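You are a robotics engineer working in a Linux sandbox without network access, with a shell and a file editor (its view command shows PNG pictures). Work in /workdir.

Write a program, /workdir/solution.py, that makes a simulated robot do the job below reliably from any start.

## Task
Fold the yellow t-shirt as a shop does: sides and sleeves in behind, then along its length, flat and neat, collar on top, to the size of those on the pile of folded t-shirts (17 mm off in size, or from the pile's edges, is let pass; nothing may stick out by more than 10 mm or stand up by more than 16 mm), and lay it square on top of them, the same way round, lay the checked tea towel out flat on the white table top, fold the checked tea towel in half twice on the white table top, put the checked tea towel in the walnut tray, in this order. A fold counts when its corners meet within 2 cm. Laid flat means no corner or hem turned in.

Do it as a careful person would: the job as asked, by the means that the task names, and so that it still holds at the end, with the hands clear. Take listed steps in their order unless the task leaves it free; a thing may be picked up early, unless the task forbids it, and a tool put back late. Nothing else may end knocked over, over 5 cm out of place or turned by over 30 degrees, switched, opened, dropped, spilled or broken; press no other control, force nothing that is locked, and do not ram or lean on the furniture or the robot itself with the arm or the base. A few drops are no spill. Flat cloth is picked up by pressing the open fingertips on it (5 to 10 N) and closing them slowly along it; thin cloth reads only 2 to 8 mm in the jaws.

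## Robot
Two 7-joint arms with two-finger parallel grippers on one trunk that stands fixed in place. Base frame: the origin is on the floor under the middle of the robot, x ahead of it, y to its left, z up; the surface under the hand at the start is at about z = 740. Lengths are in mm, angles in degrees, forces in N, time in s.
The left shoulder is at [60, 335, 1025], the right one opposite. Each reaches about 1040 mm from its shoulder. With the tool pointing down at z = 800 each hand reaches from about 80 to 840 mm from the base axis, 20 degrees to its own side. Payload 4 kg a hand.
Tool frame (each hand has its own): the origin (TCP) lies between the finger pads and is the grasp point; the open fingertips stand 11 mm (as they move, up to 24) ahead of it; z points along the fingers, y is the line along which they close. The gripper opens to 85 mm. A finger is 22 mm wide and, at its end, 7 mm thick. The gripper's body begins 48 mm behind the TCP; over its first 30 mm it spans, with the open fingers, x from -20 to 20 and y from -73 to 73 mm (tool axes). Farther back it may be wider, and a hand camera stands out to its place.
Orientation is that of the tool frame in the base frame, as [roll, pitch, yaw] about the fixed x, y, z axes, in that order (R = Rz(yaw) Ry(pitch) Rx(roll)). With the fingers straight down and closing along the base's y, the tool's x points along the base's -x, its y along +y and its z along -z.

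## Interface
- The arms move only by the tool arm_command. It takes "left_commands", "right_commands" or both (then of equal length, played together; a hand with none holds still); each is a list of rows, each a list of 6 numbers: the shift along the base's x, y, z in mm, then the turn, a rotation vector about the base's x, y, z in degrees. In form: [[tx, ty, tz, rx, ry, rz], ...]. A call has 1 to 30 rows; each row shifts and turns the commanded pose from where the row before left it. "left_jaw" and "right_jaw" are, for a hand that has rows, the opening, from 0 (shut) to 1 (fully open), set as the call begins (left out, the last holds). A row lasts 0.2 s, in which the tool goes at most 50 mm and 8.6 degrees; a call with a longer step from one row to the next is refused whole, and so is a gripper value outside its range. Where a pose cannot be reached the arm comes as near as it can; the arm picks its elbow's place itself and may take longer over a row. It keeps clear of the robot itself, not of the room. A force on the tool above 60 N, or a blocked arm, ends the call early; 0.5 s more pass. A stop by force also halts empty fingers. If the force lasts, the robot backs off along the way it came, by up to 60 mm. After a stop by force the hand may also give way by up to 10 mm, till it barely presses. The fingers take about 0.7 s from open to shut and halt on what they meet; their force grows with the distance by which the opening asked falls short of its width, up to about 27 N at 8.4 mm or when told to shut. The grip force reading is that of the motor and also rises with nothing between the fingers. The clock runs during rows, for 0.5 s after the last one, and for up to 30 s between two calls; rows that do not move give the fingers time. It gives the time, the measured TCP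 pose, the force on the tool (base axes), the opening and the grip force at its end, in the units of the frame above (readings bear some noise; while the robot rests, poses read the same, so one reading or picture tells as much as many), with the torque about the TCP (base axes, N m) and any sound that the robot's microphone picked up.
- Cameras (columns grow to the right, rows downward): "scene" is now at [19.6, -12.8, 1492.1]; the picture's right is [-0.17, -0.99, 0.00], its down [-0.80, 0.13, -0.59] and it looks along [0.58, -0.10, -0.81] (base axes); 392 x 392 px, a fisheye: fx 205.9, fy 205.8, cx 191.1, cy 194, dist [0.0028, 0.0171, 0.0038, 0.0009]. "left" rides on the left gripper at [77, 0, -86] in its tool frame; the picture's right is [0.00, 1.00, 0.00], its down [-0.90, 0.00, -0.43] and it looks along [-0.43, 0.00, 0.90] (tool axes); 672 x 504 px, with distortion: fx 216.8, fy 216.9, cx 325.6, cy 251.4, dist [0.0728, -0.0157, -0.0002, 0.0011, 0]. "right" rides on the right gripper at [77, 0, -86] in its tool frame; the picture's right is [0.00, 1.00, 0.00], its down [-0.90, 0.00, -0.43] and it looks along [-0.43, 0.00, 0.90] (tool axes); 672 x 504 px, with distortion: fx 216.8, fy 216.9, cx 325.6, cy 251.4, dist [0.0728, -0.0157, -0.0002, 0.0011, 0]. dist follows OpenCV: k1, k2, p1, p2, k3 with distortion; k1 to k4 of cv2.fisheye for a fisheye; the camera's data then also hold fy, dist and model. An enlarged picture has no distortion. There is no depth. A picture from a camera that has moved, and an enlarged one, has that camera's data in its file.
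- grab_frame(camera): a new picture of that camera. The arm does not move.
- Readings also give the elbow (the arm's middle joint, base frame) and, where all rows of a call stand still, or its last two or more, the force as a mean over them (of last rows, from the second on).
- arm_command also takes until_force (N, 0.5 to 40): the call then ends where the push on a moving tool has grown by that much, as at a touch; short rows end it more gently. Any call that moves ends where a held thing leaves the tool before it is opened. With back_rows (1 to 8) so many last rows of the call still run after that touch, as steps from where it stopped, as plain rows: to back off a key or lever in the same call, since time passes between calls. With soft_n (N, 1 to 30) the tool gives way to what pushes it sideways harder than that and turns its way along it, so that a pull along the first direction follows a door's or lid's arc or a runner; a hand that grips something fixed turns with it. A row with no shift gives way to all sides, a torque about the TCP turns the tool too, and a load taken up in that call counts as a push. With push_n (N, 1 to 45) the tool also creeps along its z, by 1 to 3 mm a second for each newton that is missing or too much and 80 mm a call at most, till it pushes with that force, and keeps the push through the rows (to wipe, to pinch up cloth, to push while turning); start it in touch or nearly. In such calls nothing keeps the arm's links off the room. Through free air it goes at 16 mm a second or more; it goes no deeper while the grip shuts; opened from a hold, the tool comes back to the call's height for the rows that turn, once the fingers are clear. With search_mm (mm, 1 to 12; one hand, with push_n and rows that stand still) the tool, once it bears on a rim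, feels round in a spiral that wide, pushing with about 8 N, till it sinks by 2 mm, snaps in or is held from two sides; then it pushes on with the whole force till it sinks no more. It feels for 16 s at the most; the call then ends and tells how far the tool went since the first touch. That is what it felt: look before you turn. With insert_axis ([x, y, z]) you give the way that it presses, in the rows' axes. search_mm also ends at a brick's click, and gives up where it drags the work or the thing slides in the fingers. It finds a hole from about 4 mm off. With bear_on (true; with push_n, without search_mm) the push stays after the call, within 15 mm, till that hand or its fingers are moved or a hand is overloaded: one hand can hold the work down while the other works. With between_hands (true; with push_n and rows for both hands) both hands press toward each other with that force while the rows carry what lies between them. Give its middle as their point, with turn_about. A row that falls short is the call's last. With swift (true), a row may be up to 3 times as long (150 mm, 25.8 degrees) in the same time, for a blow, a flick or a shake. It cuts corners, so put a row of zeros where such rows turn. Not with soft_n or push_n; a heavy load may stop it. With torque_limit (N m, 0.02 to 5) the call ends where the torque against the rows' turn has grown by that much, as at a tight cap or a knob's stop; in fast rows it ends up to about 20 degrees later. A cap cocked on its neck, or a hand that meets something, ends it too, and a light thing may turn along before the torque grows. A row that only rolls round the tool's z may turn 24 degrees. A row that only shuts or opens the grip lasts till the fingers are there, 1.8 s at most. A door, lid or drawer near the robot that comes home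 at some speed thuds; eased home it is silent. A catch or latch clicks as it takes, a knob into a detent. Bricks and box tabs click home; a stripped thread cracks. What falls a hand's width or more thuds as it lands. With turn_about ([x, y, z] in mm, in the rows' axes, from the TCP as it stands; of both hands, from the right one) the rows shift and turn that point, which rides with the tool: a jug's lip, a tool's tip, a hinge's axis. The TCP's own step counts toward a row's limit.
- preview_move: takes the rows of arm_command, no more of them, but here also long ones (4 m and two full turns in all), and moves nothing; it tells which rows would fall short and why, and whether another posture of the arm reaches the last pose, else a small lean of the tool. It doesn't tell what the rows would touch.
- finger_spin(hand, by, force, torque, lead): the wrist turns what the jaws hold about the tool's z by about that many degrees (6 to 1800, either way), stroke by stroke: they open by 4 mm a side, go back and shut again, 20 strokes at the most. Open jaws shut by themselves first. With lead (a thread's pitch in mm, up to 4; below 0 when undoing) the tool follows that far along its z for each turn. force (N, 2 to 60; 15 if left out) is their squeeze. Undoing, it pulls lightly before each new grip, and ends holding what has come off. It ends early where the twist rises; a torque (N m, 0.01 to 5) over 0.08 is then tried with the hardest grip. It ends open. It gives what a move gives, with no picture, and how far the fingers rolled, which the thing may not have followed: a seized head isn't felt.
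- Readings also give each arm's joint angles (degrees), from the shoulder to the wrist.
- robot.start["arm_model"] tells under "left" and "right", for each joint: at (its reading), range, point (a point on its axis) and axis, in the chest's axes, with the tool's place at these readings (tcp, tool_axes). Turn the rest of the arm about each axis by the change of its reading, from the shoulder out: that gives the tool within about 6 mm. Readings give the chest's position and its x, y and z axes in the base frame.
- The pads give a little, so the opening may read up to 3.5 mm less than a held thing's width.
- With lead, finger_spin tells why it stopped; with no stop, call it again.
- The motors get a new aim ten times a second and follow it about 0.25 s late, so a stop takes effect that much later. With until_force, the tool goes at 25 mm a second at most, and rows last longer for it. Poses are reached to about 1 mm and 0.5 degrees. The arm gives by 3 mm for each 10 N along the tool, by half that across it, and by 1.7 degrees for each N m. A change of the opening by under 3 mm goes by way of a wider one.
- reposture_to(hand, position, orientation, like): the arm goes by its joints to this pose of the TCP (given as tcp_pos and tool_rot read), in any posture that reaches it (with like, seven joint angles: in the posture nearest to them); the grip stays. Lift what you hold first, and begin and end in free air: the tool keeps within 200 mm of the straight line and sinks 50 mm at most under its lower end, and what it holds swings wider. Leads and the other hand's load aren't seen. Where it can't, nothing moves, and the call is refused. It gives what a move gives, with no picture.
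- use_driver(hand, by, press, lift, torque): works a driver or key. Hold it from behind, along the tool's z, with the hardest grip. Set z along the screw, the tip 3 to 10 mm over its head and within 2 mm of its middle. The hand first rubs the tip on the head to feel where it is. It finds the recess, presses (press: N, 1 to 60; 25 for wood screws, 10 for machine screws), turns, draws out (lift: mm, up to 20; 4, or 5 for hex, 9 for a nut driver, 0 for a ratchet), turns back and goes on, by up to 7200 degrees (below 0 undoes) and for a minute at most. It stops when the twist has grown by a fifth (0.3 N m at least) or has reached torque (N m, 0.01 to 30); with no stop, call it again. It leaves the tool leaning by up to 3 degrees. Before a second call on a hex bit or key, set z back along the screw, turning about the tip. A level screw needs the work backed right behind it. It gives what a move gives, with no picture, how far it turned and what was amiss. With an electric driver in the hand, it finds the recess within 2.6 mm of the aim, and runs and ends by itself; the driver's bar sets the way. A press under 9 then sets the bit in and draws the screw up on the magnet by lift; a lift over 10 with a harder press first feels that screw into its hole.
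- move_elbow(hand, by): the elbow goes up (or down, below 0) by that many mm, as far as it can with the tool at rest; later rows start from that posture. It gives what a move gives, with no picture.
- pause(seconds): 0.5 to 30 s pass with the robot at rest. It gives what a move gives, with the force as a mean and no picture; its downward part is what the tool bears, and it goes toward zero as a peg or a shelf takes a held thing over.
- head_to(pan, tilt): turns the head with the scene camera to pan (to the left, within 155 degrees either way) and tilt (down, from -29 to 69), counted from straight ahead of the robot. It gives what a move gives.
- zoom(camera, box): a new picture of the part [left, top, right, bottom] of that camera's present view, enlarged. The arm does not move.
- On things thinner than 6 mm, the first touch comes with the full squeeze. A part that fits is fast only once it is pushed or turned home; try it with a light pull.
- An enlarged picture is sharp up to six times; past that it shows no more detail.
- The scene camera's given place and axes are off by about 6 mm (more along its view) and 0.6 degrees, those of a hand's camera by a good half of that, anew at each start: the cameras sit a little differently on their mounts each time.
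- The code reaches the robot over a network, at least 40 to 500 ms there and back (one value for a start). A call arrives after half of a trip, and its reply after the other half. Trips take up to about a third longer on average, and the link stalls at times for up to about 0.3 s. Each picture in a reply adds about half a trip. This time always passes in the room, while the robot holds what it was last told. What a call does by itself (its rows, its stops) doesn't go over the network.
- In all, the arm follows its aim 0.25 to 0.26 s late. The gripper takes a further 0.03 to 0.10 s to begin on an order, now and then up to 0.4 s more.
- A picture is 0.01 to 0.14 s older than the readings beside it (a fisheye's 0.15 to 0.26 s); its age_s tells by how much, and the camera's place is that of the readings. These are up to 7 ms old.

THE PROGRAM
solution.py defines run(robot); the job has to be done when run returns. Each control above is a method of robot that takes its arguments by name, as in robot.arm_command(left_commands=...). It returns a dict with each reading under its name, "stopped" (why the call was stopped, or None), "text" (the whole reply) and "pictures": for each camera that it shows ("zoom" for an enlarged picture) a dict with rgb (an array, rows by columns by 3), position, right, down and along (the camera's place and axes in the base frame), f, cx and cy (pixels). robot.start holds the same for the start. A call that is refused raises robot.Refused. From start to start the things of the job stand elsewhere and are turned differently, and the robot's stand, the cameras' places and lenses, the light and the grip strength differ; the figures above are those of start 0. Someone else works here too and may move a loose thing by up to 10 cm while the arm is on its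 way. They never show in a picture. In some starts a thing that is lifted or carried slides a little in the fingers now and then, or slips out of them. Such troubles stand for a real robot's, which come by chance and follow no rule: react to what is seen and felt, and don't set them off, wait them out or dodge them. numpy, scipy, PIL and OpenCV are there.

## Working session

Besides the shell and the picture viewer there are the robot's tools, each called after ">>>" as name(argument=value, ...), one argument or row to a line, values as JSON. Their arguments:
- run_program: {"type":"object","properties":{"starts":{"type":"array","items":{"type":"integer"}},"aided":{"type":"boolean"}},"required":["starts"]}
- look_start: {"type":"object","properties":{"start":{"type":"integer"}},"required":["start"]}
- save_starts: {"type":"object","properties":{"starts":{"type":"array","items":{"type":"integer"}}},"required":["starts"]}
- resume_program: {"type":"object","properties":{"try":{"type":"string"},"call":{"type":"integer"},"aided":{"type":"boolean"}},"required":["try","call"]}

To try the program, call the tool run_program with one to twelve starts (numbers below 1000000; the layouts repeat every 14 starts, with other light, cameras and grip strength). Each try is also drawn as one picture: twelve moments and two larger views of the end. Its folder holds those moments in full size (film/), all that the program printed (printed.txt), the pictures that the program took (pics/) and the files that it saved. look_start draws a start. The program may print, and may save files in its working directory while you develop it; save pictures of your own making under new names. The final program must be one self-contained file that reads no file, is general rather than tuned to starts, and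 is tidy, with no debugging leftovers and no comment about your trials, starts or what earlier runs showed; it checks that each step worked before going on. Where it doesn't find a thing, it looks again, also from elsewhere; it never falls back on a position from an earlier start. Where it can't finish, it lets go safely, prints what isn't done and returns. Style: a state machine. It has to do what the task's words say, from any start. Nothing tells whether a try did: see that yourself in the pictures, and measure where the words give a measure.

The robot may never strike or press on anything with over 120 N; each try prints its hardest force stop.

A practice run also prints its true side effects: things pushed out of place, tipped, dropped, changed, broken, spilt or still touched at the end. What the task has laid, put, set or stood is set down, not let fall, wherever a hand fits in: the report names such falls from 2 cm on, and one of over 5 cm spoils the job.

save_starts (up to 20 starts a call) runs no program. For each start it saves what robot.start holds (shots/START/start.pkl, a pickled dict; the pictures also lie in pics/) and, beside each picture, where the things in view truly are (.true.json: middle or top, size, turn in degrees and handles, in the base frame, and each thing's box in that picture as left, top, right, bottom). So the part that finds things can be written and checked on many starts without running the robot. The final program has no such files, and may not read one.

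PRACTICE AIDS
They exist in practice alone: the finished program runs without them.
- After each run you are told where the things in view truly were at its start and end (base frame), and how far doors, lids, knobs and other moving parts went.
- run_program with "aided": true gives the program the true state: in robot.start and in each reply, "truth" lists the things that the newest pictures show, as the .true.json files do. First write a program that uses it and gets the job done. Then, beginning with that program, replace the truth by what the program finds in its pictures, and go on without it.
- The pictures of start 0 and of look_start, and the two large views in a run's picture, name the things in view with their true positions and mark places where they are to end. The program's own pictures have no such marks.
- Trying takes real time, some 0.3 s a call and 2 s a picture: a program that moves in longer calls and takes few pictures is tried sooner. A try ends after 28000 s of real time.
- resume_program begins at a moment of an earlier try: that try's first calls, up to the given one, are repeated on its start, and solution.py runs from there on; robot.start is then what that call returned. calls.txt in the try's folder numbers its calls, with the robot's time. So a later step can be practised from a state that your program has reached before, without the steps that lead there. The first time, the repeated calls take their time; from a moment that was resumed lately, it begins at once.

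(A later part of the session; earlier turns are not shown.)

```bash
cd /workdir; cat src/c_vision.py src/d_towel_vision.py
```

```text
# ---------------------------------------------------------------- head camera

class Picture:
    """An enlarged picture, which has no distortion, with its camera's corrected place."""

    def __init__(self, data, correction):
        self.data = data
        self.position = data["position"] + correction[:3]
        axes = np.array([data["right"], data["down"], data["along"]])
        self.axes = Rotation.from_rotvec(correction[3:], degrees=True).apply(axes)

    def pixels(self, points):
        seen = (points - self.position) @ self.axes.T
        return seen[..., :2] / seen[..., 2:] * self.data["f"] + [self.data["cx"], self.data["cy"]]

    def colours(self, points):
        """Colours at a grid of points in space, and which of the points are in the picture."""
        rgb = self.data["rgb"]
        pixels = self.pixels(points).astype(np.float32)
        inside = ((pixels >= 0) & (pixels <= np.array(rgb.shape[1::-1]) - 1)).all(axis=-1)
        return cv2.remap(rgb, pixels, None, cv2.INTER_CUBIC, borderMode=cv2.BORDER_REPLICATE), inside


class TopView:
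    """A part of the table redrawn as from above: far is up, left is left."""

    def __init__(self, low, high, mm, height, camera):
        self.high, self.mm, self.height, self.camera = np.array(high, float), mm, height, camera
        self.shape = tuple(np.ceil((self.high - low) / mm).astype(int))
        self.points = self.high - np.moveaxis(np.indices(self.shape), 0, -1) * mm
        self.rgb = self.value = self.warmth = self.yellowness = None

    def paint(self, rgb):
        """Take colours that are scaled so that the table is grey."""
        self.rgb = rgb
        logs = np.log(cv2.GaussianBlur(rgb, (0, 0), 0.8) + 0.03)
        self.value = rgb.max(axis=-1)
        self.warmth = logs[..., 0] - logs[..., 1]
        self.yellowness = logs[..., 1] - logs[..., 2]

    def place(self, columns_rows):
        return self.high - np.asarray(columns_rows, float)[..., ::-1] * self.mm

    def pixel(self, points):
        return ((self.high - points) / self.mm)[..., ::-1]

    def read(self, image, points):
        at = np.moveaxis(self.pixel(np.atleast_2d(points))[..., ::-1], -1, 0)
        return ndimage.map_coordinates(image, at, order=0 if image.dtype == bool else 1, mode="nearest")

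    def disc(self, radius):
        size = 2 * max(1, round(radius / self.mm)) + 1
        return cv2.getStructuringElement(cv2.MORPH_ELLIPSE, (size, size))

    def opened(self, mask, radius):
        return cv2.morphologyEx(mask.astype(np.uint8), cv2.MORPH_OPEN, self.disc(radius)) > 0

    def closed(self, mask, radius):
        return cv2.morphologyEx(mask.astype(np.uint8), cv2.MORPH_CLOSE, self.disc(radius)) > 0

    def grown(self, mask, radius):
        return cv2.dilate(mask.astype(np.uint8), self.disc(radius)) > 0

    def blurred(self, image, sigma):
        return cv2.GaussianBlur(image.astype(np.float32), (0, 0), sigma / self.mm)

    def filled(self, polygon):
        corners = np.round(self.pixel(polygon) * 8).astype(np.int32)
        return cv2.fillPoly(np.zeros(self.shape, np.uint8), [corners], 1, shift=3) > 0

    def area(self, mask):
        return mask.sum() * self.mm ** 2

    def outline(self, mask, step=2.0):
        """The mask's border, counter-clockwise as seen from above."""
        contours, _ = cv2.findContours(mask.astype(np.uint8), cv2.RETR_EXTERNAL, cv2.CHAIN_APPROX_NONE)
        border = self.place(max(contours, key=cv2.contourArea)[:, 0])
        if cv2.contourArea(border.astype(np.float32), oriented=True) < 0:
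            border = border[::-1]
        border = resample(ndimage.gaussian_filter1d(border, 1.5, axis=0, mode="wrap"), step)
        return border + outward(border) * self.mm / 2

    def at_height(self, points, height):
        """Where things seen at these points are, if they are that high over the table."""
        shrink = (self.camera[2] - np.asarray(height, float)) / (self.camera[2] - self.height)
        return self.camera[:2] + (points - self.camera[:2]) * shrink[..., None]

    def footprint(self, mask, near_height, far_height):
        """Outline of a thick thing: its near side is seen at its foot, its far side at its top."""
        border = self.outline(mask)
        facing = (outward(border) * unit(border - self.camera[:2])).sum(axis=1)
        return self.at_height(border, np.interp(facing, [-0.15, 0.15], [near_height, far_height]))


def outward(border, reach=3):
    return -left_of(unit(np.roll(border, -reach, axis=0) - np.roll(border, reach, axis=0)))


def main_patch(mask, weight=None):
    """The connected part of a mask with the most weight, holes filled."""
    labels, count = ndimage.label(mask)
    if count == 0:
        return mask
    sums = ndimage.sum_labels(mask if weight is None else weight, labels, range(1, count + 1))
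    return ndimage.binary_fill_holes(labels == 1 + sums.argmax())


class Eye:
    """Looks with the head camera, which is aimed once and then calibrated on the fingertips."""

    def __init__(self, arms):
        self.arms = arms
        self.correction = np.zeros(6)
        self.grey = None
        arms.call("head_to", pan=0, tilt=50)
        self.wide = arms.call("grab_frame", camera="scene")["pictures"]["scene"]

    def camera(self):
        """The camera's place, its height counted from the table."""
        return self.wide["position"] + self.correction[:3] - [0, 0, self.arms.table_z]

    def picture(self, points):
        """An enlarged picture that shows these points in space."""
        wide = self.wide
        seen = (points - wide["position"]) @ np.array([wide["right"], wide["down"], wide["along"]]).T
        angle = np.arctan2(norm(seen[:, :2]), seen[:, 2])
        bent = angle * (1 + sum(k * angle ** (2 * i + 2) for i, k in enumerate(wide["dist"])))
        pixels = unit(seen[:, :2]) * bent[:, None] * wide["f"] + [wide["cx"], wide["cy"]]
        middle = (pixels.min(axis=0) + pixels.max(axis=0)) / 2
        half = max(28, np.ptp(pixels, axis=0).max() / 2 + 4)
        box = np.clip(np.r_[middle - half, middle + half], 0, len(wide["rgb"])).round()
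        reply = self.arms.call("zoom", camera="scene", box=box.astype(int).tolist())
        return Picture(reply["pictures"]["zoom"], self.correction)

    def top_view(self, low, high, mm=1.0, height=0.0, tile=400.0):
        """Put a top view together from pictures that each show about tile mm of the table."""
        low, high = np.array(low, float), np.array(high, float)
        counts = np.ceil((high - low) / [1.25 * tile, tile]).astype(int)
        pictures = []
        for cell in np.ndindex(*counts):
            corners = low + (cell + np.array([[0, 0], [0, 1], [1, 0], [1, 1]])) * (high - low) / counts
            pictures.append(self.picture(np.c_[corners, [self.arms.table_z + height] * 4]))
        return self.compose(pictures, TopView(low, high, mm, height, self.camera()))

    def compose(self, pictures, view):
        points = np.dstack([view.points, np.full(view.shape, self.arms.table_z + view.height)])
        rgb = np.zeros(view.shape + (3,), np.float32)
        nearest = np.full(view.shape, np.inf)
        for picture in pictures:
            colours, inside = picture.colours(points)
            off_centre = np.abs(picture.pixels(points) - len(picture.data["rgb"]) / 2).max(axis=-1)
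            better = inside & (off_centre < nearest)
            rgb[better], nearest[better] = colours[better], off_centre[better]
        view.paint(rgb / self.table_colour(rgb[np.isfinite(nearest)]).astype(np.float32))
        return view

    def table_colour(self, colours):
        """The table's colour among these: the commonest bright tint at first, later the like of it."""
        colours = colours[::5] + 1.0
        tints = -np.diff(np.log(colours), axis=1)
        if self.grey is None:
            bright = colours.min(axis=1) >= np.median(colours.min(axis=1))
            self.grey = np.median(colours[bright], axis=0)
        alike = norm(tints + np.diff(np.log(self.grey))) < 0.08
        return np.median(colours[alike], axis=0) if alike.mean() > 0.03 else self.grey

    def fingertip(self, hand):
        """(picture data, true point, its pixel) for the end of the dark line between the shut pads."""
        tip, turn = self.arms.measured(hand)
        side, across, down = turn.as_matrix().T
        mark, mm = tip - 11 * side, 0.25
        picture = self.picture(mark + np.array([[-25], [25]]))
        grid = np.arange(-45, 30, mm)[:, None, None] * down + np.arange(-30, 30, mm)[:, None] * across
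        grey = cv2.GaussianBlur(picture.colours(mark + grid)[0].mean(axis=-1), (0, 0), 1) + 8
        ridge = np.minimum(np.roll(grey, 9, axis=1), np.roll(grey, -9, axis=1)) - grey
        ridge[:, :9] = ridge[:, -9:] = 0
        row, column = np.unravel_index(ndimage.uniform_filter1d(ridge, 72, axis=0).argmax(), ridge.shape)
        line = ridge[:, max(0, column - 2):column + 3].max(axis=1)
        strength = np.median(line[max(0, row - 30):row + 30])
        if strength < 0.12 * grey[row, column]:
            return None
        end = row + np.argmax(np.cumsum(line[row:] - strength / 2))
        return picture.data, mark, picture.pixels(mark + grid[end, column])

    def calibrate(self, sightings):
        def errors(correction):
            misses = [(Picture(data, correction).pixels(mark) - pixel) / data["f"] * norm(mark - data["position"])
                      for data, mark, pixel in sightings]
            return np.r_[np.ravel(misses) / 0.6, correction / [7, 7, 7, 0.7, 0.7, 0.7]]

        self.correction = optimize.least_squares(errors, self.correction, loss="soft_l1", f_scale=1.5).x


# ---------------------------------------------------------------- finding things

def fit_box(border):
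    """The rectangle that a roughly rectangular outline follows; its heading runs along its length."""
    (x, y), size, angle = cv2.minAreaRect(border.astype(np.float32))
    box = Box((x, y), angle, size) if size[0] >= size[1] else Box((x, y), angle + 90, size[::-1])

    def errors(v):
        return Box(v[:2], v[2], v[3:]).beyond(border)

    v = optimize.least_squares(errors, np.r_[box.origin, box.angle, box.size], loss="cauchy", f_scale=2).x
    return Box(v[:2], v[2], v[3:])


def bounding_box(border, angle):
    local = Frame((0, 0), angle).local(border)
    middle = (local.min(axis=0) + local.max(axis=0)) / 2
    return Box(Frame((0, 0), angle).world(middle), angle, np.ptp(local, axis=0))


def find_table(view):
    xs, ys = np.moveaxis(view.points, -1, 0)
    plain = (np.hypot(view.warmth, view.yellowness) < 0.1) & (view.value > 0.45)
    white = main_patch(view.opened(plain & (xs < xs.max() - 150), 8))
    if view.area(white) < 2e5:
        raise Setback("the white table top is not in view")
    near = np.median(np.where(white, xs, np.inf).min(axis=0)[white.any(axis=0)]) + 14
    right, left = (sign * np.median(np.where(white, sign * ys, np.inf).min(axis=1)[white.any(axis=1)])
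                   for sign in (1, -1))
    return Box((near + TABLE_DEPTH / 2, (left + right) / 2), 0, (TABLE_DEPTH, left - right))


def shirt_mask(view, table):
    yellow = (view.yellowness > 0.45) & (view.yellowness > 1.5 * view.warmth) & (view.warmth > -0.1)
    return main_patch(view.opened(yellow & (table.beyond(view.points) < 60), 1.5))


def red_checks(view):
    return (view.warmth > 0.55) & (view.yellowness < 0.4 * view.warmth) & (view.value > 0.45)


def find_tray(view, table):
    brown = (view.warmth > 0.12) & (view.yellowness > -0.2) & (view.yellowness < 0.55) & (view.value < 0.8)
    brown &= table.beyond(view.points) < 8
    wood = main_patch(view.opened(ndimage.binary_fill_holes(view.closed(brown, 3)), 12), view.opened(brown, 16))
    if view.area(wood) < 2.5e4:
        raise Setback("the tray is not in view")
    hull = cv2.convexHull(view.points[wood].astype(np.float32))[:, 0]
    return fit_box(view.footprint(view.filled(hull), 0, TRAY_HEIGHT))


def collar_first(border):
    """The rectangle round a folded shirt, headed toward the end that the shoulders and neck notch."""
    angle = fit_box(border).angle
    for _ in range(2):
        box = bounding_box(border, angle)
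        local = box.local(border)
        sides = [local[(abs(local[:, 0]) < 0.36 * box.size[0]) & (sign * local[:, 1] > 0.3 * box.size[1])]
                 for sign in (1, -1)]
        slopes = [np.polyfit(*side.T, 1)[0] for side in sides if len(side) > 5]
        angle += np.degrees(np.arctan(np.mean(slopes or [0])))
    box = bounding_box(border, angle)
    local = box.local(border)
    notch = [-box.beyond(border[sign * local[:, 0] > 0.3 * box.size[0]]).mean() for sign in (1, -1)]
    return bounding_box(border, wrap(angle + (180 if notch[1] > notch[0] else 0)))


def find_pile(view, table, height):
    tint = np.hypot(view.warmth, view.yellowness)
    cool = (tint > 0.2) & (view.warmth < 0) & (table.beyond(view.points) < -8)
    pile = main_patch(view.opened(cool, 12))
    if view.area(pile) < 2e4:
        raise Setback("the pile is not in view")
    hue = np.degrees(np.arctan2(view.yellowness, -view.warmth))
    top = main_patch(view.opened(cool & view.grown(pile, 12) & (abs(hue - np.median(hue[pile])) < 35), 2))
    return collar_first(view.footprint(top, height - 11, height - 11))


# ---------------------------------------------------------------- reading the towel

def towel_mask(view, table):
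    """Red and pink checks, and the white ones that lie between them."""
    red = view.opened(red_checks(view) & (table.beyond(view.points) < 60), 1.5)
    tinted = (view.warmth > 0.14) & (view.yellowness < 0.55 * view.warmth)
    tinted &= view.grown(red, 1.3 * CHECK) & (view.value > 0.45) | view.grown(red, 3 * CHECK) & (view.value > 0.75)
    half = round(0.68 * CHECK / view.mm)
    padded = np.pad(view.opened(tinted, 1).astype(np.uint8), half + 1)
    bridged = padded.copy()
    for angle in range(0, 180, 10):
        line = np.zeros((2 * half + 1, 2 * half + 1), np.uint8)
        end = np.round(half * ray(angle)).astype(int)
        cv2.line(line, (half - end).tolist(), (half + end).tolist(), 1)
        bridged |= cv2.morphologyEx(padded, cv2.MORPH_CLOSE, line | line[::-1, ::-1])
    return main_patch(bridged[half + 1:-half - 1, half + 1:-half - 1] > 0, red)


def with_white_hems(view, mask, table):
    """The mask, grown to the smoothest line along which the brightness steps down to the table."""
    border = view.outline(view.closed(mask, 6), 1.5)
    normals = unit(ndimage.gaussian_filter1d(outward(border), 4, axis=0, mode="wrap"))
    offsets = np.arange(-3, 15, 0.5)

    def across(shift):
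        return border[:, None] + (offsets + shift)[:, None] * normals[:, None]

    red = np.log(view.blurred(view.rgb[..., 0], 0.7) + 0.05)
    step = np.clip(view.read(red, across(-1.5)) - view.read(red, across(1.5)), 0, 0.25)
    score = step * (table.beyond(across(5)) < 0) - 0.002 * abs(offsets)
    score -= np.clip(view.read(view.warmth, across(3)) - 0.1, 0, 0.2)
    bend = 0.03 * abs(offsets - offsets[:, None])
    totals = [score[0]]
    for row in score[1:]:
        totals.append(row + (totals[-1] - bend).max(axis=1))
    chosen = [totals[-1].argmax()]
    for total in totals[-2::-1]:
        chosen.append((total - bend[chosen[-1]]).argmax())
    return view.filled(border + (offsets[chosen[::-1], None] - view.mm) * normals)


class Cloth:
    """A cloth as it is seen lying on the table."""

    STEP = 2.0

    def __init__(self, view, mask, near_height=1.0, far_height=2.0):
        self.view, self.mask = view, mask
        self.border = view.footprint(mask, near_height, far_height)
        self.area = cv2.contourArea(self.border.astype(np.float32))
        self.centre = view.points[mask].mean(axis=0)

    def extreme(self, direction):
        return self.border[(self.border @ direction).argmax()]

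    def closest(self, point):
        return self.border[norm(self.border - point).argmin()]

    def inward(self, point, radius=45.0):
        """Direction from a point of the outline into the cloth."""
        cloth = self.view.points[self.mask]
        near = cloth[norm(cloth - point) < radius]
        return unit((near.mean(axis=0) if len(near) else self.centre) - point)

    def tip_grip(self, tip, depth):
        """(point, yaw) for a pinch across a tip of the outline."""
        inward = self.inward(tip)
        return tip + depth * inward, heading(inward)

    def crossing(self, frame, aside):
        """Where the cloth begins and ends on a line that runs along a frame's heading."""
        local = frame.local(self.border)
        along = local[abs(local[:, 1] - aside) < 6, 0]
        if not len(along):
            raise Setback("the cloth is not where it is to be folded")
        return along.min(), along.max()


class Towel(Cloth):
    """Its hems run with the checks, so they can be told from most folds."""

    def __init__(self, view, mask, table, thickness=2.0):
        super().__init__(view, with_white_hems(view, mask, table), thickness / 3, thickness)
        down, right = np.gradient(view.blurred(np.sqrt(np.clip(view.warmth, 0.02, 1)), 1.5))
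        slope = (down + 1j * right) * ~view.grown(~self.mask, 4)
        weave = slope ** 4 / (abs(slope) ** 2 + 1e-12)
        self.weave = [view.blurred(part, 3) for part in (weave.real, weave.imag, abs(weave))]
        self.box = fit_box(self.border)
        self.corners = np.array([self.extreme(ray(self.box.angle + a)) for a in (45, 135, 225, 315)])

    def along(self, index, mm):
        """The point that far along the outline from one of its points."""
        return self.border[(index + np.round(np.divide(mm, self.STEP)).astype(int)) % len(self.border)]

    def tips(self):
        """Indices of the points at which the outline turns sharply."""
        index = np.arange(len(self.border))
        turn = sum(wrap(heading(self.along(index, mm) - self.border) - heading(self.border - self.along(index, -mm)))
                   for mm in (16, 32, 48)) / 3
        return index[(turn == ndimage.maximum_filter1d(turn, 41, mode="wrap")) & (turn > 28)]

    def with_checks(self, start, end):
        """1 where the checks just inside a stretch of the outline run along it, 0 where they run askew."""
        strip = np.linspace(start, end, 40)[:, None] + np.arange(4, 30, 3)[:, None] * left_of(unit(end - start))
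        real, imaginary, total = (self.view.read(part, strip).sum() for part in self.weave)
        askew = wrap(heading([real, imaginary]) / 4 - heading(end - start), 90)
        return np.exp(-(askew / 12) ** 2) * min(1.0, np.hypot(real, imaginary) / (0.14 * total + 1e-9))

    def corner_likeness(self, tip):
        a, b, c, d = self.along(tip, [-70, -14, 14, 70])
        square = np.exp(-((wrap(heading(d - c) - heading(b - a)) - 90) / 28) ** 2)
        return square * min(self.with_checks(a, b), self.with_checks(c, d))

    def hem_likeness(self, first, last):
        """From 0 to 1, how much the outline from one tip to another is straight and runs with the checks."""
        start, end = self.border[[first, last]]
        between = np.roll(self.border, -first, axis=0)[:(last - first) % len(self.border) + 1]
        bulge = -Frame(start, heading(end - start)).local(between)[:, 1]
        thirds = between[np.linspace(0, len(between) - 1, 4).astype(int)]
        checks = np.mean([self.with_checks(*part) for part in itertools.pairwise(thirds)])
        return checks * np.exp(-(bulge.max() / 32) ** 2 - (bulge.min() / 55) ** 2)

    def hems(self):
        """(score, end, end) for the stretches that may be a whole hem, likeliest first."""
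        corner = {tip: self.corner_likeness(tip) for tip in self.tips()}
        found = []
        for first, last in itertools.permutations(corner, 2):
            length = norm(self.border[first] - self.border[last])
            if 190 < length < TOWEL_SIZE[0] + 20:
                whole = np.exp(-(abs(length + 8 - TOWEL_SIZE).min() / 28) ** 2)
                ends = corner[first] + corner[last] + 0.7 * whole + length / 1400
                found.append((ends * self.hem_likeness(first, last), *self.border[[first, last]]))
        return sorted(found, key=lambda hem: -hem[0])

    def side_lengths(self):
        """Between the corners: a row of length and width for each pair of opposite sides."""
        return norm(self.corners - np.roll(self.corners, -1, axis=0)).reshape(2, 2)

    def corner_losses(self):
        """How far the cloth falls short of each point at which two of its sides would meet."""
        local = self.box.local(self.border)
        lines = {}
        for axis, sign in itertools.product((0, 1), (1, -1)):
            side = local[(sign * local[:, axis] > 0) & (abs(local[:, 1 - axis]) < 0.33 * self.box.size[1 - axis])]
            lines[axis, sign] = np.polyfit(side[:, 1 - axis], side[:, axis], 1)
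        losses = []
        for a, b in ((1, 1), (-1, 1), (-1, -1), (1, -1)):
            meet = np.linalg.solve([[1, -lines[0, a][0]], [-lines[1, b][0], 1]], [lines[0, a][1], lines[1, b][1]])
            losses.append(((meet - local) @ unit([a, b])).min())
        return np.array(losses)
```

```bash
cd /workdir; cat dev/harness.py dev/common.py dev/e7.py dev/e8.py dev/tl.sh; ls runs | head -100; nproc
```

```text
# ---- development harness
import time, pickle, json, traceback
SH, TW = 'yellow t-shirt', 'checked tea towel'
LOG = open('log.txt', 'a')
def log(*a):
    print(*a, file=LOG, flush=True)
def rnd(v, n=0):
    v = np.round(np.asarray(v, float), n)
    return (v.astype(int) if n == 0 else v).tolist()
class Spy:
    def __init__(s, robot):
        s._r = robot; s.start = robot.start; s.Refused = robot.Refused; s.truth = {}; s.n = 0; s.t0 = time.time()
        s._t(robot.start)
    def _t(s, r):
        for t in r.get('truth') or []: s.truth[t['name']] = t
    def show(s, name):
        t = s.truth.get(name)
        if t: log('   T', name[:6], {k: rnd(t[k], 2 if k == 'lies_open' else 0) for k in ('own_corners', 'neck', 'lies_open', 'top_z', 'corners', 'centre', 'yaw') if k in t})
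    def __getattr__(s, name):
        f = getattr(s._r, name)
        def g(**k):
            t = time.time()
            try: r = f(**k)
            except s.Refused as e:
                log('REFUSED', name, e); raise
            s.n += 1; s._t(r)
            msg = '%d %s real %.1f (%.0f)' % (s.n, name, time.time() - t, time.time() - s.t0)
            if 'left_tcp_pos' in r:
                n = max([len(v) for a, v in k.items() if a.endswith('commands')] + [0])
                msg += ' sim %.1f rows %d %s %s' % (r['time_s'], n, {a: (round(v, 2) if isinstance(v, float) else v) for a, v in k.items() if not isinstance(v, list)} or '', r['stopped'] or '')
                for h in HANDS:
                    if h + '_commands' in k or k.get('hand') == h:
                        msg += '\n      %s %s F%s w%.1f g%.0f q%s' % (h[0], rnd(r[h + '_tcp_pos'], 1), rnd(r.get(h + '_mean force', r[h + '_contact_force']), 1), r[h + '_gripper_width'], r[h + '_finger_force'], rnd(r[h + '_joint angles']))
                for l in r['text'].split('\n'):
                    if not l.startswith(('left_', 'right_', 'time_s', 'chest', 'head', 'left joints', 'right joints', 'stopped')): msg += '\n     !! ' + l
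            elif name == 'preview_move': msg += ' ' + r['text']
            for c, p in r['pictures'].items():
                cv2.imwrite('c%03d_%s.png' % (s.n, k.get('camera', c)), p['rgb'][:, :, ::-1])
                json.dump({a: (np.asarray(v).tolist()) for a, v in p.items() if a != 'rgb'}, open('c%03d_%s.json' % (s.n, k.get('camera', c)), 'w'))
            log(msg)
            return r
        return g
SHIRT_XY = [(770,341),(789,308),(799,521),(796,297),(786,136),(809,328),(794,323),(778,440),(787,250),(785,367),(787,184),(773,509),(780,293),(793,504)]
def start_number():
    import os, re
    return int(re.search(r'start(\d+)', os.getcwd()).group(1))
def start_number():
    import os, re
    return int(re.search(r'start(\d+)', os.getcwd()).group(1))
class DevBench(Bench):
    name = SH; k = 0
    def hung(self, span):
        log('SPAN', round(span))
    def held(self):
        p = np.array([self.arms.measured(h)[0] for h in HANDS if self.arms.holds(h)])
        self.keep(self.eye.picture(np.vstack([p + [120, 160, 0], p - [120, 160, 0], np.c_[p[:, :2], [740] * len(p)]])).data['rgb'][:, :, ::-1], 'held')
    def keep(self, im, tag):
        self.k += 1; cv2.imwrite('v%02d_%s_%s.jpg' % (self.k, self.state, tag), im); log('PIC', self.k, 'call', self.arms.robot.n); self.arms.robot.show(self.name)
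    def dump(self, v, name):
        im = np.clip(v.rgb[:, :, ::-1] * 160, 0, 255).astype(np.uint8).copy()
        H = max(im.shape[:2] + (360,)); im = np.pad(im, ((0, H - im.shape[0]), (0, H - im.shape[1]), (0, 0)))
        self.keep(im, name); P = self.pile
        pickle.dump(dict(high=v.high, mm=v.mm, camera=v.camera, rgb=v.rgb.astype(np.float16), table=(self.table.origin, self.table.size), truth=self.arms.robot.truth.get(self.name), all=self.arms.robot.truth, pile=(P.origin, P.angle, P.size)), open('v%02d_%s_%s.pkl' % (self.k, self.state, name), 'wb'))
    def look(self, name):
        self.name = SH if name == 'shirt' else TW
        v, m = super().look(name); self.dump(v, name)
        return v, m
    def top(self, xy, z=260, hand=None):
        hand = hand or ('left' if xy[1] > 0 else 'right')
        self.arms.move({hand: pose(np.array(xy) + [-30, 0], z, 0, (25, 0))}, jaws={hand: 85}, rest=1)
        self.keep(self.arms.call('zoom', camera=hand, box=[190, 130, 460, 350])['pictures']['zoom']['rgb'][:, :, ::-1], 'top')
Bench = DevBench
class Stop(Exception): pass
class DevJob(Job):
    LENIENT = ('packet', 'towel fold', 'towel in the tray'); REAL_LIMIT = 3300
    def __init__(self, robot):
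        super().__init__(robot)
        for name in self.STATES: setattr(self, name, self.traced(name, getattr(self, name)))
    def traced(self, name, f):
        def g():
            R = self.arms.robot; log('STATE', name, 'call', R.n, 'sim', self.arms.reading['time_s'], 'real', round(time.time() - R.t0)); self.bench.state = name
            if time.time() - R.t0 > self.REAL_LIMIT: raise Stop('time ' + name)
            try: return f()
            except Setback as e: log('SETBACK', name, e); raise
        return g
    def note(self, *v): log('NOTE', *[x if isinstance(x, (str, bool)) else rnd(x) for x in v])
    def fault(self, found, what):
        if found: log('FAULT', what)
        return found and what not in self.LENIENT
def run(robot):
    robot = Spy(robot)
    try: exp(robot)
    except Exception: log(traceback.format_exc()); print(traceback.format_exc().split('\n')[-2][-100:])
class J(DevJob):
    def check_shirt(self):
        r = super().check_shirt(); B = self.bench; A = self.arms; P = B.pile
        log('PILEH', B.pile_height); A.robot.show('folded blue t-shirt')
        B.top(P.origin, 230)
        if self.pat:
            for a in (55, -55):
                (h, t), = A.choose([[pose(P.world([-88, a]), B.pile_height + 45, P.angle)]], 0).items() if 0 else A.first_workable(A.plans([[pose(P.world([-88, a]), B.pile_height + 45, P.angle)]], 0, [('right',)])).items()
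                A.move({h: t[0]}, {h: raised(t[0], -33), 'step': 10}, jaws={h: 30}, rest=2); A.move({h: t[0]})
        return r
    def towel_grips(self, towel, ends, is_hem):
        if not (is_hem and self.edgein): return super().towel_grips(towel, ends, is_hem)
        d = unit(ends[1] - ends[0]); n = left_of(d)
        return [(ends[0] + 19 * d + 13 * n, heading(n)), (ends[1] - 19 * d + 13 * n, heading(n))]
    def lies_flat(self, towel):
        ok = super().lies_flat(towel); self.near += towel.area > 0.94 * TOWEL_SIZE.prod()
        return ok or (self.near >= 3 and towel.area > 0.94 * TOWEL_SIZE.prod())
    def towel_in_tray(self):
        r = super().towel_in_tray(); B = self.bench; B.dump(B.close_view(B.tray.corners(), 40), 'towel'); B.top(B.tray.origin, 170); return r
    def shake_out_shirt(self): raise Stop('shirt failed')
def exp(robot):
    s = start_number(); j = J(robot); j.near = 0; k = s % 14
    j.TOW_HEIGHT = (105, 140, 175)[k % 3]; j.PILE_RELEASE = (18, 30)[k % 2]; j.STRIP_WIDTHS = np.array([(174, 160)[k // 2 % 2], 187.]); j.SHOULDER_RELEASE = (4, 16)[k // 3 % 2]; j.pat = k % 4 < 2
    j.edgein = k % 3 == 0; j.CORNER_RELEASE = (24, 40)[k % 2]; j.FOLD_OPENING = (26, 36)[k // 2 % 2]; j.FOLD_TILT = (28, 10)[k // 3 % 2]
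    log('VARIANT', {a: v for a, v in vars(j).items() if a.isupper() or a in ('pat', 'edgein')})
    j.run()
def corner_errors(T):
    c = np.array(T['own_corners'])[:, :2]; best = None
    for flip in (1, -1):
        m = np.array([[-218, -147], [-218, 147], [218, 147], [218, -147.]]) * [1, flip]
        a = np.angle(np.sum((c - c.mean(0)) @ [1, 1j] * np.conj(m @ [1, 1j]))); F = Frame(c.mean(0), np.degrees(a)); e = norm(F.world(m) - c)
        if best is None or e.sum() < best.sum(): best = e
    return best
class J(DevJob):
    REAL_LIMIT = 1750
    def see(self, tag):
        self.bench.state = tag; t = self.see_towel(); T = self.arms.robot.truth[TW]; c = np.array(T['own_corners'])
        try: cl = rnd(t.corner_losses())
        except Exception: cl = None
        log('RES', tag, 'pic', self.bench.k, 'call', self.arms.robot.n, 'open', T['lies_open'], 'top', T['top_z'] - 740, 'sides', rnd(norm(c - np.roll(c, -1, 0)) - [294, 436, 294, 436]), 'z', rnd(c[:, 2] - 740), 'vis', round(100 * t.area / TOWEL_SIZE.prod()), rnd((t.side_lengths() - TOWEL_SIZE).ravel()), cl)
        return t
    def towel_grips(self, towel, ends, is_hem, inset=19, depth=13, twist=0):
        if not is_hem: return super().towel_grips(towel, ends, is_hem)
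        d = unit(ends[1] - ends[0]); n = left_of(d)
        return [(ends[0] + inset * d + depth * n, heading(n) + twist), (ends[1] - inset * d + depth * n, heading(n) + twist)]
    def lies_flat(self, t):
        return t.area > 0.8 * TOWEL_SIZE.prod() and (TOWEL_SIZE - t.side_lengths()).max() < 95
    def smooth(self, tag):
        c = self.towel.corners
        for pair in sorted(([0, 2], [1, 3]), key=lambda p: norm(c[p[0]] - c[p[1]])):
            e = c[pair]; self.bench.stroke_apart(e - self.sdepth * unit(e - e[::-1]), self.sdepth + 15 + (norm(TOWEL_SIZE) - norm(e[0] - e[1])) / 2, self.spress)
        return self.see(tag)
    def hem_lift(self, v):
        t = self.towel; c = t.corners; loss = t.corner_losses()
        inset, depth, twist, opening, release, flip, tilt, smooth = LIFTS[v]
        for pair in sorted(([0, 1], [2, 3]), key=lambda p: -c[p, 0].sum() if flip else loss[p].max()):
            ends = c[pair]
            with contextlib.suppress(OutOfReach):
                self.bench.lift_and_lay(self.towel_grips(t, ends, True, inset, depth, twist), lambda s: 300, outward=ends.mean(0) - t.centre, opening=opening, near=170 if flip else 100, release=release, slack=16, turn_over=flip, tilt=tilt, smooth=smooth * self.spress)
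                break
        return self.see('L%d' % v)
    def open_up(self):
        for _ in range(9):
            try:
                if self.spread_towel() != 'spread_towel': return
            except Setback: self.bench.set_down()
        raise Stop('not open')
    def towel_fold(self, points, goal, hang):
        crease, span = between(points, goal.angle); o, p, inset = self.fold2 if hang < 200 else (28, 7, 16)
        if hang < 200: goal = goal.moved(40)
        self.bench.fold_under(crease, span - 2 * inset, goal, hang, release=6, tilt=28, opening=o, stretch=2, press=p)
    def towel_in_tray(self):
        B = self.bench; B.arms.withdraw(); B.dump(B.close_view(B.tray.corners(), 40), 'towel'); raise Stop('end')
LIFTS = [(19, 13, 0, 38, 24, False, 0, 0), (32, 13, 0, 32, 12, False, 0, 0), (32, 13, 0, 32, 3, False, 0, 1), (17, 13, 0, 34, 35, True, 40, 0), (15, 15, 90, 32, 10, True, 28, 0), (42, 13, 0, 32, 3, False, 0, 1)]
def exp(robot):
    s = start_number(); j = J(robot); k = [63, 67, 58, 55, 77, 81, 72, 69, 91, 95, 86, 83].index(s)
    j.spress = (2, 4)[k // 6]; j.sdepth = (18, 28)[k // 3 % 2]; j.fold2 = [(50, 7, 16), (50, 13, 16), (66, 7, 16), (66, 13, 16), (40, 18, 16), (54, 10, 28)][k % 6]
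    order = [[0, 2, 3], [1, 4, 5], [2, 3, 1], [5, 0, 4], [3, 5, 0], [4, 1, 2]][(k + k // 6) % 6]
    log('VARIANT', j.spress, j.sdepth, j.fold2, order)
    j.survey()
    while j.park_tray() == 'park_tray': pass
    j.open_up(); j.see('open')
    for v in [None] + order:
        if time.time() - robot.t0 > 1250: break
        try:
            if v is None: j.smooth('S')
            else: j.hem_lift(v)
            j.smooth('S')
        except Setback as e:
            log('SETBACK', e); j.bench.set_down(); j.open_up(); j.see('open')
    j.run('halve_towel')
for d in "$@"; do echo == $d; awk '/STATE spread_towel/{p=1} p' runs/$d/log.txt | grep -E "^(NOTE|SETBACK|SPAN|PIC|FAULT)|   T " | sed "s/'corners'.*//; s/'own_corners': //; s/call.*//; s/'lies_open'://; s/'top_z'://; s/, /,/g" | tr '\n' ' ' | sed 's/PIC/\nP/g; s/  */ /g; s/T checke//g; s/NOTE//g' | cut -c1-${W:-260}; done
002_start0
003_start10
003_start12
003_start3
003_start4
003_start6
003_start8
004_start1
004_start11
004_start12
004_start15
004_start17
004_start21
004_start25
004_start26
004_start29
004_start3
004_start31
004_start7
005_start0
005_start1
005_start13
005_start15
005_start17
005_start2
005_start21
005_start25
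005_start26
005_start4
005_start5
005_start6
006_start0
006_start1
006_start10
006_start11
006_start12
006_start13
006_start2
006_start3
006_start4
006_start5
006_start6
006_start7
007_start0
007_start1
007_start4
008_start12
008_start3
008_start6
009_start0
009_start1
009_start10
009_start11
009_start2
009_start3
009_start4
009_start5
009_start6
009_start7
009_start8
009_start9
010_start42
010_start43
010_start44
010_start45
010_start46
010_start47
010_start48
010_start49
010_start50
010_start51
010_start52
010_start53
011_start55
011_start58
011_start63
011_start67
011_start69
011_start72
011_start77
011_start81
011_start83
011_start86
011_start91
011_start95
2
```

```bash
cd /workdir; for s in 67 77 83 72 86; do echo == $s; grep -E "^(RES|STATE (halve|quarter|fetch_tray|load))" runs/011_start$s/log.txt | cut -c1-170; done; cat mont.py; cat dev/fake5.py | head -30
```

```text
== 67
RES open pic 5 call 83 open 0.98 top 21.0 sides [-15, -7, -5, -5] z [2, 21, 6, 6] vis 96 [-21, -26, -11, -9] [2, 12, 5, 8]
RES S pic 6 call 97 open 0.99 top 12.0 sides [-4, -1, 0, -4] z [2, 12, 6, 5] vis 97 [-11, -12, -8, -3] [0, 6, 1, -2]
RES S pic 7 call 111 open 0.99 top 7.0 sides [2, 2, 1, -4] z [6, 5, 6, 5] vis 97 [-8, -2, -10, -3] [0, -2, 2, -2]
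RES L1 pic 8 call 131 open 0.96 top 19.0 sides [-12, -34, -1, -2] z [7, 14, 3, 4] vis 95 [-30, -31, -9, -5] [3, 17, 4, 6]
RES S pic 9 call 143 open 0.87 top 29.0 sides [-63, -16, -3, -28] z [9, 1, 7, 5] vis 86 [-31, -66, -31, -6] [11, 29, -7, -6]
RES L4 pic 10 call 160 open 0.98 top 19.0 sides [-11, -12, -18, -7] z [16, 7, 3, 19] vis 95 [-4, -19, -1, -41] [7, 6, 6, 5]
RES S pic 11 call 172 open 0.95 top 15.0 sides [-12, -6, -7, -25] z [14, 9, 1, 12] vis 92 [-26, -22, -12, -20] [6, 8, 4, 4]
RES L5 pic 12 call 190 open 0.94 top 18.0 sides [-5, -60, -16, -18] z [13, 7, 1, 13] vis 90 [-13, -20, -52, -1] [12, 15, 0, -9]
RES S pic 13 call 202 open 0.88 top 23.0 sides [-2, -80, -13, -14] z [6, 8, 1, 13] vis 85 [-7, -8, -56, -24] [5, 7, -4, -24]
STATE halve_towel call 202 sim 350.2 real 789
STATE quarter_towel call 220 sim 389.8 real 878
STATE fetch_tray call 235 sim 419.4 real 996
STATE load_tray call 252 sim 442.7 real 1032
== 77
RES open pic 5 call 82 open 0.96 top 13.0 sides [0, -10, -19, -13] z [1, 1, 1, 6] vis 95 [-5, -25, -13, -6] [9, 6, -10, -1]
RES S pic 6 call 96 open 0.98 top 8.0 sides [-1, -12, -1, -3] z [1, 1, 1, 5] vis 96 [-13, -5, -1, -10] [4, -5, -5, 1]
RES S pic 7 call 110 open 0.98 top 8.0 sides [-1, -5, 1, -8] z [1, 2, 1, 8] vis 96 [-8, -3, -5, -10] [3, -2, -11, 1]
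RES L3 pic 8 call 115 open 0.98 top 8.0 sides [-1, -5, 1, -8] z [1, 2, 1, 8] vis 96 [-8, -4, -5, -8] [3, -1, -11, 1]
RES S pic 9 call 129 open 0.95 top 8.0 sides [0, -19, 0, -2] z [1, 1, 1, 5] vis 93 [-22, -4, 0, -7] [-2, -9, -9, 1]
RES L5 pic 10 call 151 open 0.96 top 14.0 sides [-32, -60, -2, -6] z [9, 1, 1, 6] vis 94 [-58, -3, -8, -7] [24, 6, -2, 2]
RES S pic 11 call 163 open 0.91 top 14.0 sides [-30, -59, -3, -36] z [9, 1, 1, 4] vis 90 [-54, -3, -40, -2] [30, 1, -10, -7]
RES L0 pic 12 call 178 open 0.94 top 16.0 sides [-26, -52, -8, -32] z [5, 1, 1, 1] vis 93 [-40, -8, -39, -10] [30, 4, 3, -3]
RES S pic 13 call 190 open 0.93 top 14.0 sides [-19, -41, -5, -43] z [1, 1, 1, 7] vis 91 [-35, -1, -61, -3] [30, 0, -8, 9]
STATE halve_towel call 190 sim 344.4 real 694
STATE quarter_towel call 201 sim 373.7 real 765
STATE fetch_tray call 214 sim 400.1 real 830
STATE load_tray call 231 sim 425.7 real 859
== 83
RES open pic 5 call 90 open 0.98 top 12.0 sides [-5, -22, -5, 0] z [1, 1, 1, 1] vis 96 [-25, -11, -4, -16] [7, 2, 6, 6]
RES S pic 6 call 102 open 0.96 top 10.0 sides [-6, -4, -3, -9] z [1, 2, 1, 1] vis 94 [-8, -7, -16, -15] [-2, 2, -3, 3]
RES S pic 7 call 114 open 0.92 top 13.0 sides [0, -28, -6, -2] z [1, 2, 1, 1] vis 90 [-32, -9, -11, -7] [-4, -18, -3, 10]
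RES L0 pic 8 call 131 open 0.97 top 14.0 sides [-1, -20, -2, 1] z [1, 1, 1, 2] vis 96 [-31, -12, -8, -16] [11, 7, 2, 7]
RES S pic 9 call 143 open 0.94 top 11.0 sides [-1, -6, -2, -9] z [1, 2, 1, 1] vis 94 [-9, -5, -17, -12] [-3, 3, -4, 1]
RES L2 pic 10 call 159 open 0.97 top 14.0 sides [-1, -3, -3, -22] z [1, 3, 1, 1] vis 97 [-7, -21, -4, -11] [2, 3, 0, 9]
RES S pic 11 call 171 open 0.89 top 19.0 sides [0, -37, -17, -4] z [1, 2, 1, 1] vis 88 [-40, -23, -14, -9] [-2, -25, 2, 20]
RES L3 pic 12 call 186 open 0.82 top 24.0 sides [-97, -3, -107, -29] z [11, 7, 7, 3] vis 78 [-11, -60, -8, -75] [13, -3, -4, 8]
RES S pic 13 call 198 open 0.64 top 33.0 sides [-103, -6, -101, -66] z [10, 17, 7, 1] vis 60 [-95, -73, -5, -71] [7, -49, -1, 26]
STATE halve_towel call 198 sim 366.5 real 807
STATE halve_towel call 238 sim 442.7 real 956
STATE quarter_towel call 251 sim 473.5 real 1064
STATE fetch_tray call 264 sim 498.5 real 1141
STATE fetch_tray call 281 sim 523.9 real 1170
STATE load_tray call 297 sim 544.2 real 1193
== 72
RES open pic 4 call 73 open 0.81 top 31.0 sides [-76, -121, -5, -33] z [7, 24, 2, 1] vis 82 [-34, -45, -82, -14] [13, 12, 7, 12]
RES S pic 5 call 87 open 0.92 top 20.0 sides [-44, -83, 3, -1] z [5, 3, 1, 1] vis 92 [-6, -13, -66, -1] [0, 5, 20, 3]
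RES S pic 6 call 101 open 0.91 top 36.0 sides [-24, -47, -1, -5] z [5, 36, 1, 1] vis 90 [-11, 1, -44, -7] [2, -3, -8, -5]
RES L1 pic 7 call 116 open 0.91 top 33.0 sides [-53, -84, -2, 1] z [5, 14, 1, 1] vis 90 [-5, -7, -72, -12] [6, 3, 15, 0]
RES S pic 8 call 128 open 0.95 top 35.0 sides [-41, -67, 2, -1] z [5, 32, 1, 1] vis 93 [-7, -19, -48, -6] [1, 0, 19, 2]
RES L4 pic 9 call 148 open 0.87 top 33.0 sides [-13, -45, -54, 1] z [1, 1, 33, 6] vis 85 [-28, -35, -4, -55] [3, 13, 6, -1]
RES S pic 10 call 160 open 0.9 top 17.0 sides [-10, -27, -52, -1] z [1, 3, 2, 5] vis 88 [-15, -34, -5, -32] [0, 5, 3, -3]
RES L5 pic 11 call 182 open 0.88 top 24.0 sides [-27, -29, -6, -41] z [1, 1, 8, 2] vis 88 [-11, -33, -34, -19] [15, 9, -6, -7]
RES S pic 12 call 194 open 0.95 top 17.0 sides [-27, -36, -8, -8] z [1, 2, 8, 2] vis 92 [-25, -24, -14, -13] [8, 5, 2, -3]
STATE halve_towel call 194 sim 389.8 real 826
STATE quarter_towel call 208 sim 420.0 real 890
STATE fetch_tray call 221 sim 449.2 real 956
STATE load_tray call 238 sim 475.4 real 989
== 86
RES open pic 4 call 82 open 0.95 top 14.0 sides [-10, -18, -11, -3] z [1, 1, 5, 1] vis 93 [-21, -17, -11, -15] [-1, -5, 9, 10]
RES S pic 5 call 94 open 0.9 top 15.0 sides [-3, -32, -5, -12] z [1, 2, 4, 1] vis 89 [-34, -10, -21, -11] [-7, -10, 2, 6]
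RES S pic 6 call 106 open 0.84 top 20.0 sides [-2, -61, -3, -15] z [1, 3, 1, 1] vis 82 [-66, -10, -23, -7] [-35, -11, 16, -3]
RES L4 pic 7 call 123 open 0.93 top 21.0 sides [-5, -1, -44, -9] z [6, 3, 1, 16] vis 93 [-10, -12, 2, -28] [-1, 5, -3, -2]
RES S pic 8 call 135 open 0.97 top 13.0 sides [-5, -9, -7, -5] z [6, 2, 3, 13] vis 93 [-7, -12, -12, -13] [0, 4, -4, -4]
RES L1 pic 9 call 152 open 0.97 top 13.0 sides [-4, -19, -10, -3] z [6, 1, 2, 13] vis 95 [-6, -11, -26, -18] [4, 7, 4, 3]
RES S pic 10 call 164 open 0.87 top 21.0 sides [-5, -14, -8, -61] z [5, 3, 3, 12] vis 85 [-62, -11, -19, -17] [-14, -2, 5, 6]
RES L2 pic 11 call 182 open 0.96 top 13.0 sides [-1, -10, -3, -29] z [1, 2, 3, 9] vis 94 [-31, -7, -15, -11] [8, 3, 1, 3]
RES S pic 12 call 194 open 0.88 top 13.0 sides [-5, -35, -16, -26] z [1, 2, 2, 10] vis 87 [-30, -9, -40, -23] [4, 7, -9, -7]
STATE halve_towel call 194 sim 384.2 real 759
STATE quarter_towel call 206 sim 413.1 real 824
STATE fetch_tray call 221 sim 445.3 real 906
STATE load_tray call 238 sim 472.6 real 937
STATE fetch_tray call 255 sim 522.8 real 1124
STATE load_tray call 271 sim 545.3 real 1171
import sys,cv2,numpy as np
def mont(files,out,cols=3,h=None,label=True):
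    ims=[cv2.imread(f) if isinstance(f,str) else f for f in files]
    H=h or max(i.shape[0] for i in ims)
    ims=[cv2.resize(i,(int(i.shape[1]*H/i.shape[0]),H),interpolation=cv2.INTER_AREA if i.shape[0]>H else cv2.INTER_CUBIC) for i in ims]
    if label:
        for f,i in zip(files,ims):
            if isinstance(f,str):
                p=f.split('/'); t=(p[1][:16]+' ' if len(p)>2 else '')+p[-1][:-4]
                cv2.putText(i,t,(3,14),0,0.45,(0,0,0),3); cv2.putText(i,t,(3,14),0,0.45,(0,255,0),1)
    rows=[np.hstack(ims[i:i+cols]) for i in range(0,len(ims),cols)]
    W=max(r.shape[1] for r in rows)
    cv2.imwrite(out,np.vstack([np.pad(r,((0,0),(0,W-r.shape[1]),(0,0))) for r in rows]))
if __name__=='__main__':
    mont(sys.argv[3:],'viz/m.jpg',int(sys.argv[1]),int(sys.argv[2]) or None)
# dry run of towel experiments with recorded views
import sys, os, cv2, time, glob, pickle, numpy as np
sys.path.insert(0, '/workdir/dev'); from fake import Fake; from fake4 import YC, PILE, TRAY
def go(n):
    d = f'/tmp/fake_start{n}'; os.system(f'rm -rf {d}; mkdir {d}'); os.chdir(d)
    g = {'__name__': 'sol'}; exec(compile(open('/workdir/solution.py').read(), '/workdir/solution.py', 'exec'), g)
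    Box = g['Box']; D = g['DevBench']; D.held = D.top = D.calibrate = D.dump = D.close_view = lambda *a: None; L = n % 14; p = PILE[L]
    W = dict(pile=Box(p[:2], p[2] + 90, (223, 182)), tray=Box((850, -300), 90, (270, 194)), i=0); out = []
    def overview(B): B.arms.withdraw(); B.table = Box((699, YC[L]), 0, (690, 1190)); B.cloth_borders = {}; return 1
    D.overview = overview; g['find_pile'] = lambda *a: W['pile']; g['find_tray'] = lambda *a: W['tray']
    def look(B, name):
        B.arms.withdraw(); W['i'] += 1
        r, k = {'quarter_towel': (48, 24), 'fetch_tray': (51, 29), 'load_tray': (51, 29)}.get(B.state) or [(48, 20), (42, 14), (42, 15), (51, 23), (48, 21), (43, 24)][W['i'] % 6]
        d = pickle.load(open(glob.glob(f'/workdir/runs/010_start{r}/v{k}*.pkl')[0], 'rb')); rgb = d['rgb'].astype(np.float32)
        v = g['TopView'](d['high'] - (np.array(rgb.shape[:2]) - 0.5) * d['mm'], d['high'], d['mm'], 0, d['camera']); v.paint(rgb); B.arms.robot.truth[g['TW']] = d['truth']
        return v, g['towel_mask'](v, B.table)
    D.look = look
    def slide(B, goals): W['tray'] = Box(goals[0][:2], goals[0][2], B.tray.size)
    D.slide_tray = slide; fw = g['Arms'].first_workable
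    def first(s, plans): plan = fw(s, plans); out.append('%.0f' % min(c for c, _ in plans)); return plan
    g['Arms'].first_workable = first
    f = Fake(n); g['run'](f); print(n, 'sim %.0f' % f.t, ' '.join(out)); os.system('grep -A22 Traceback log.txt | tail -5')
for n in map(int, sys.argv[1:]): go(n)
```

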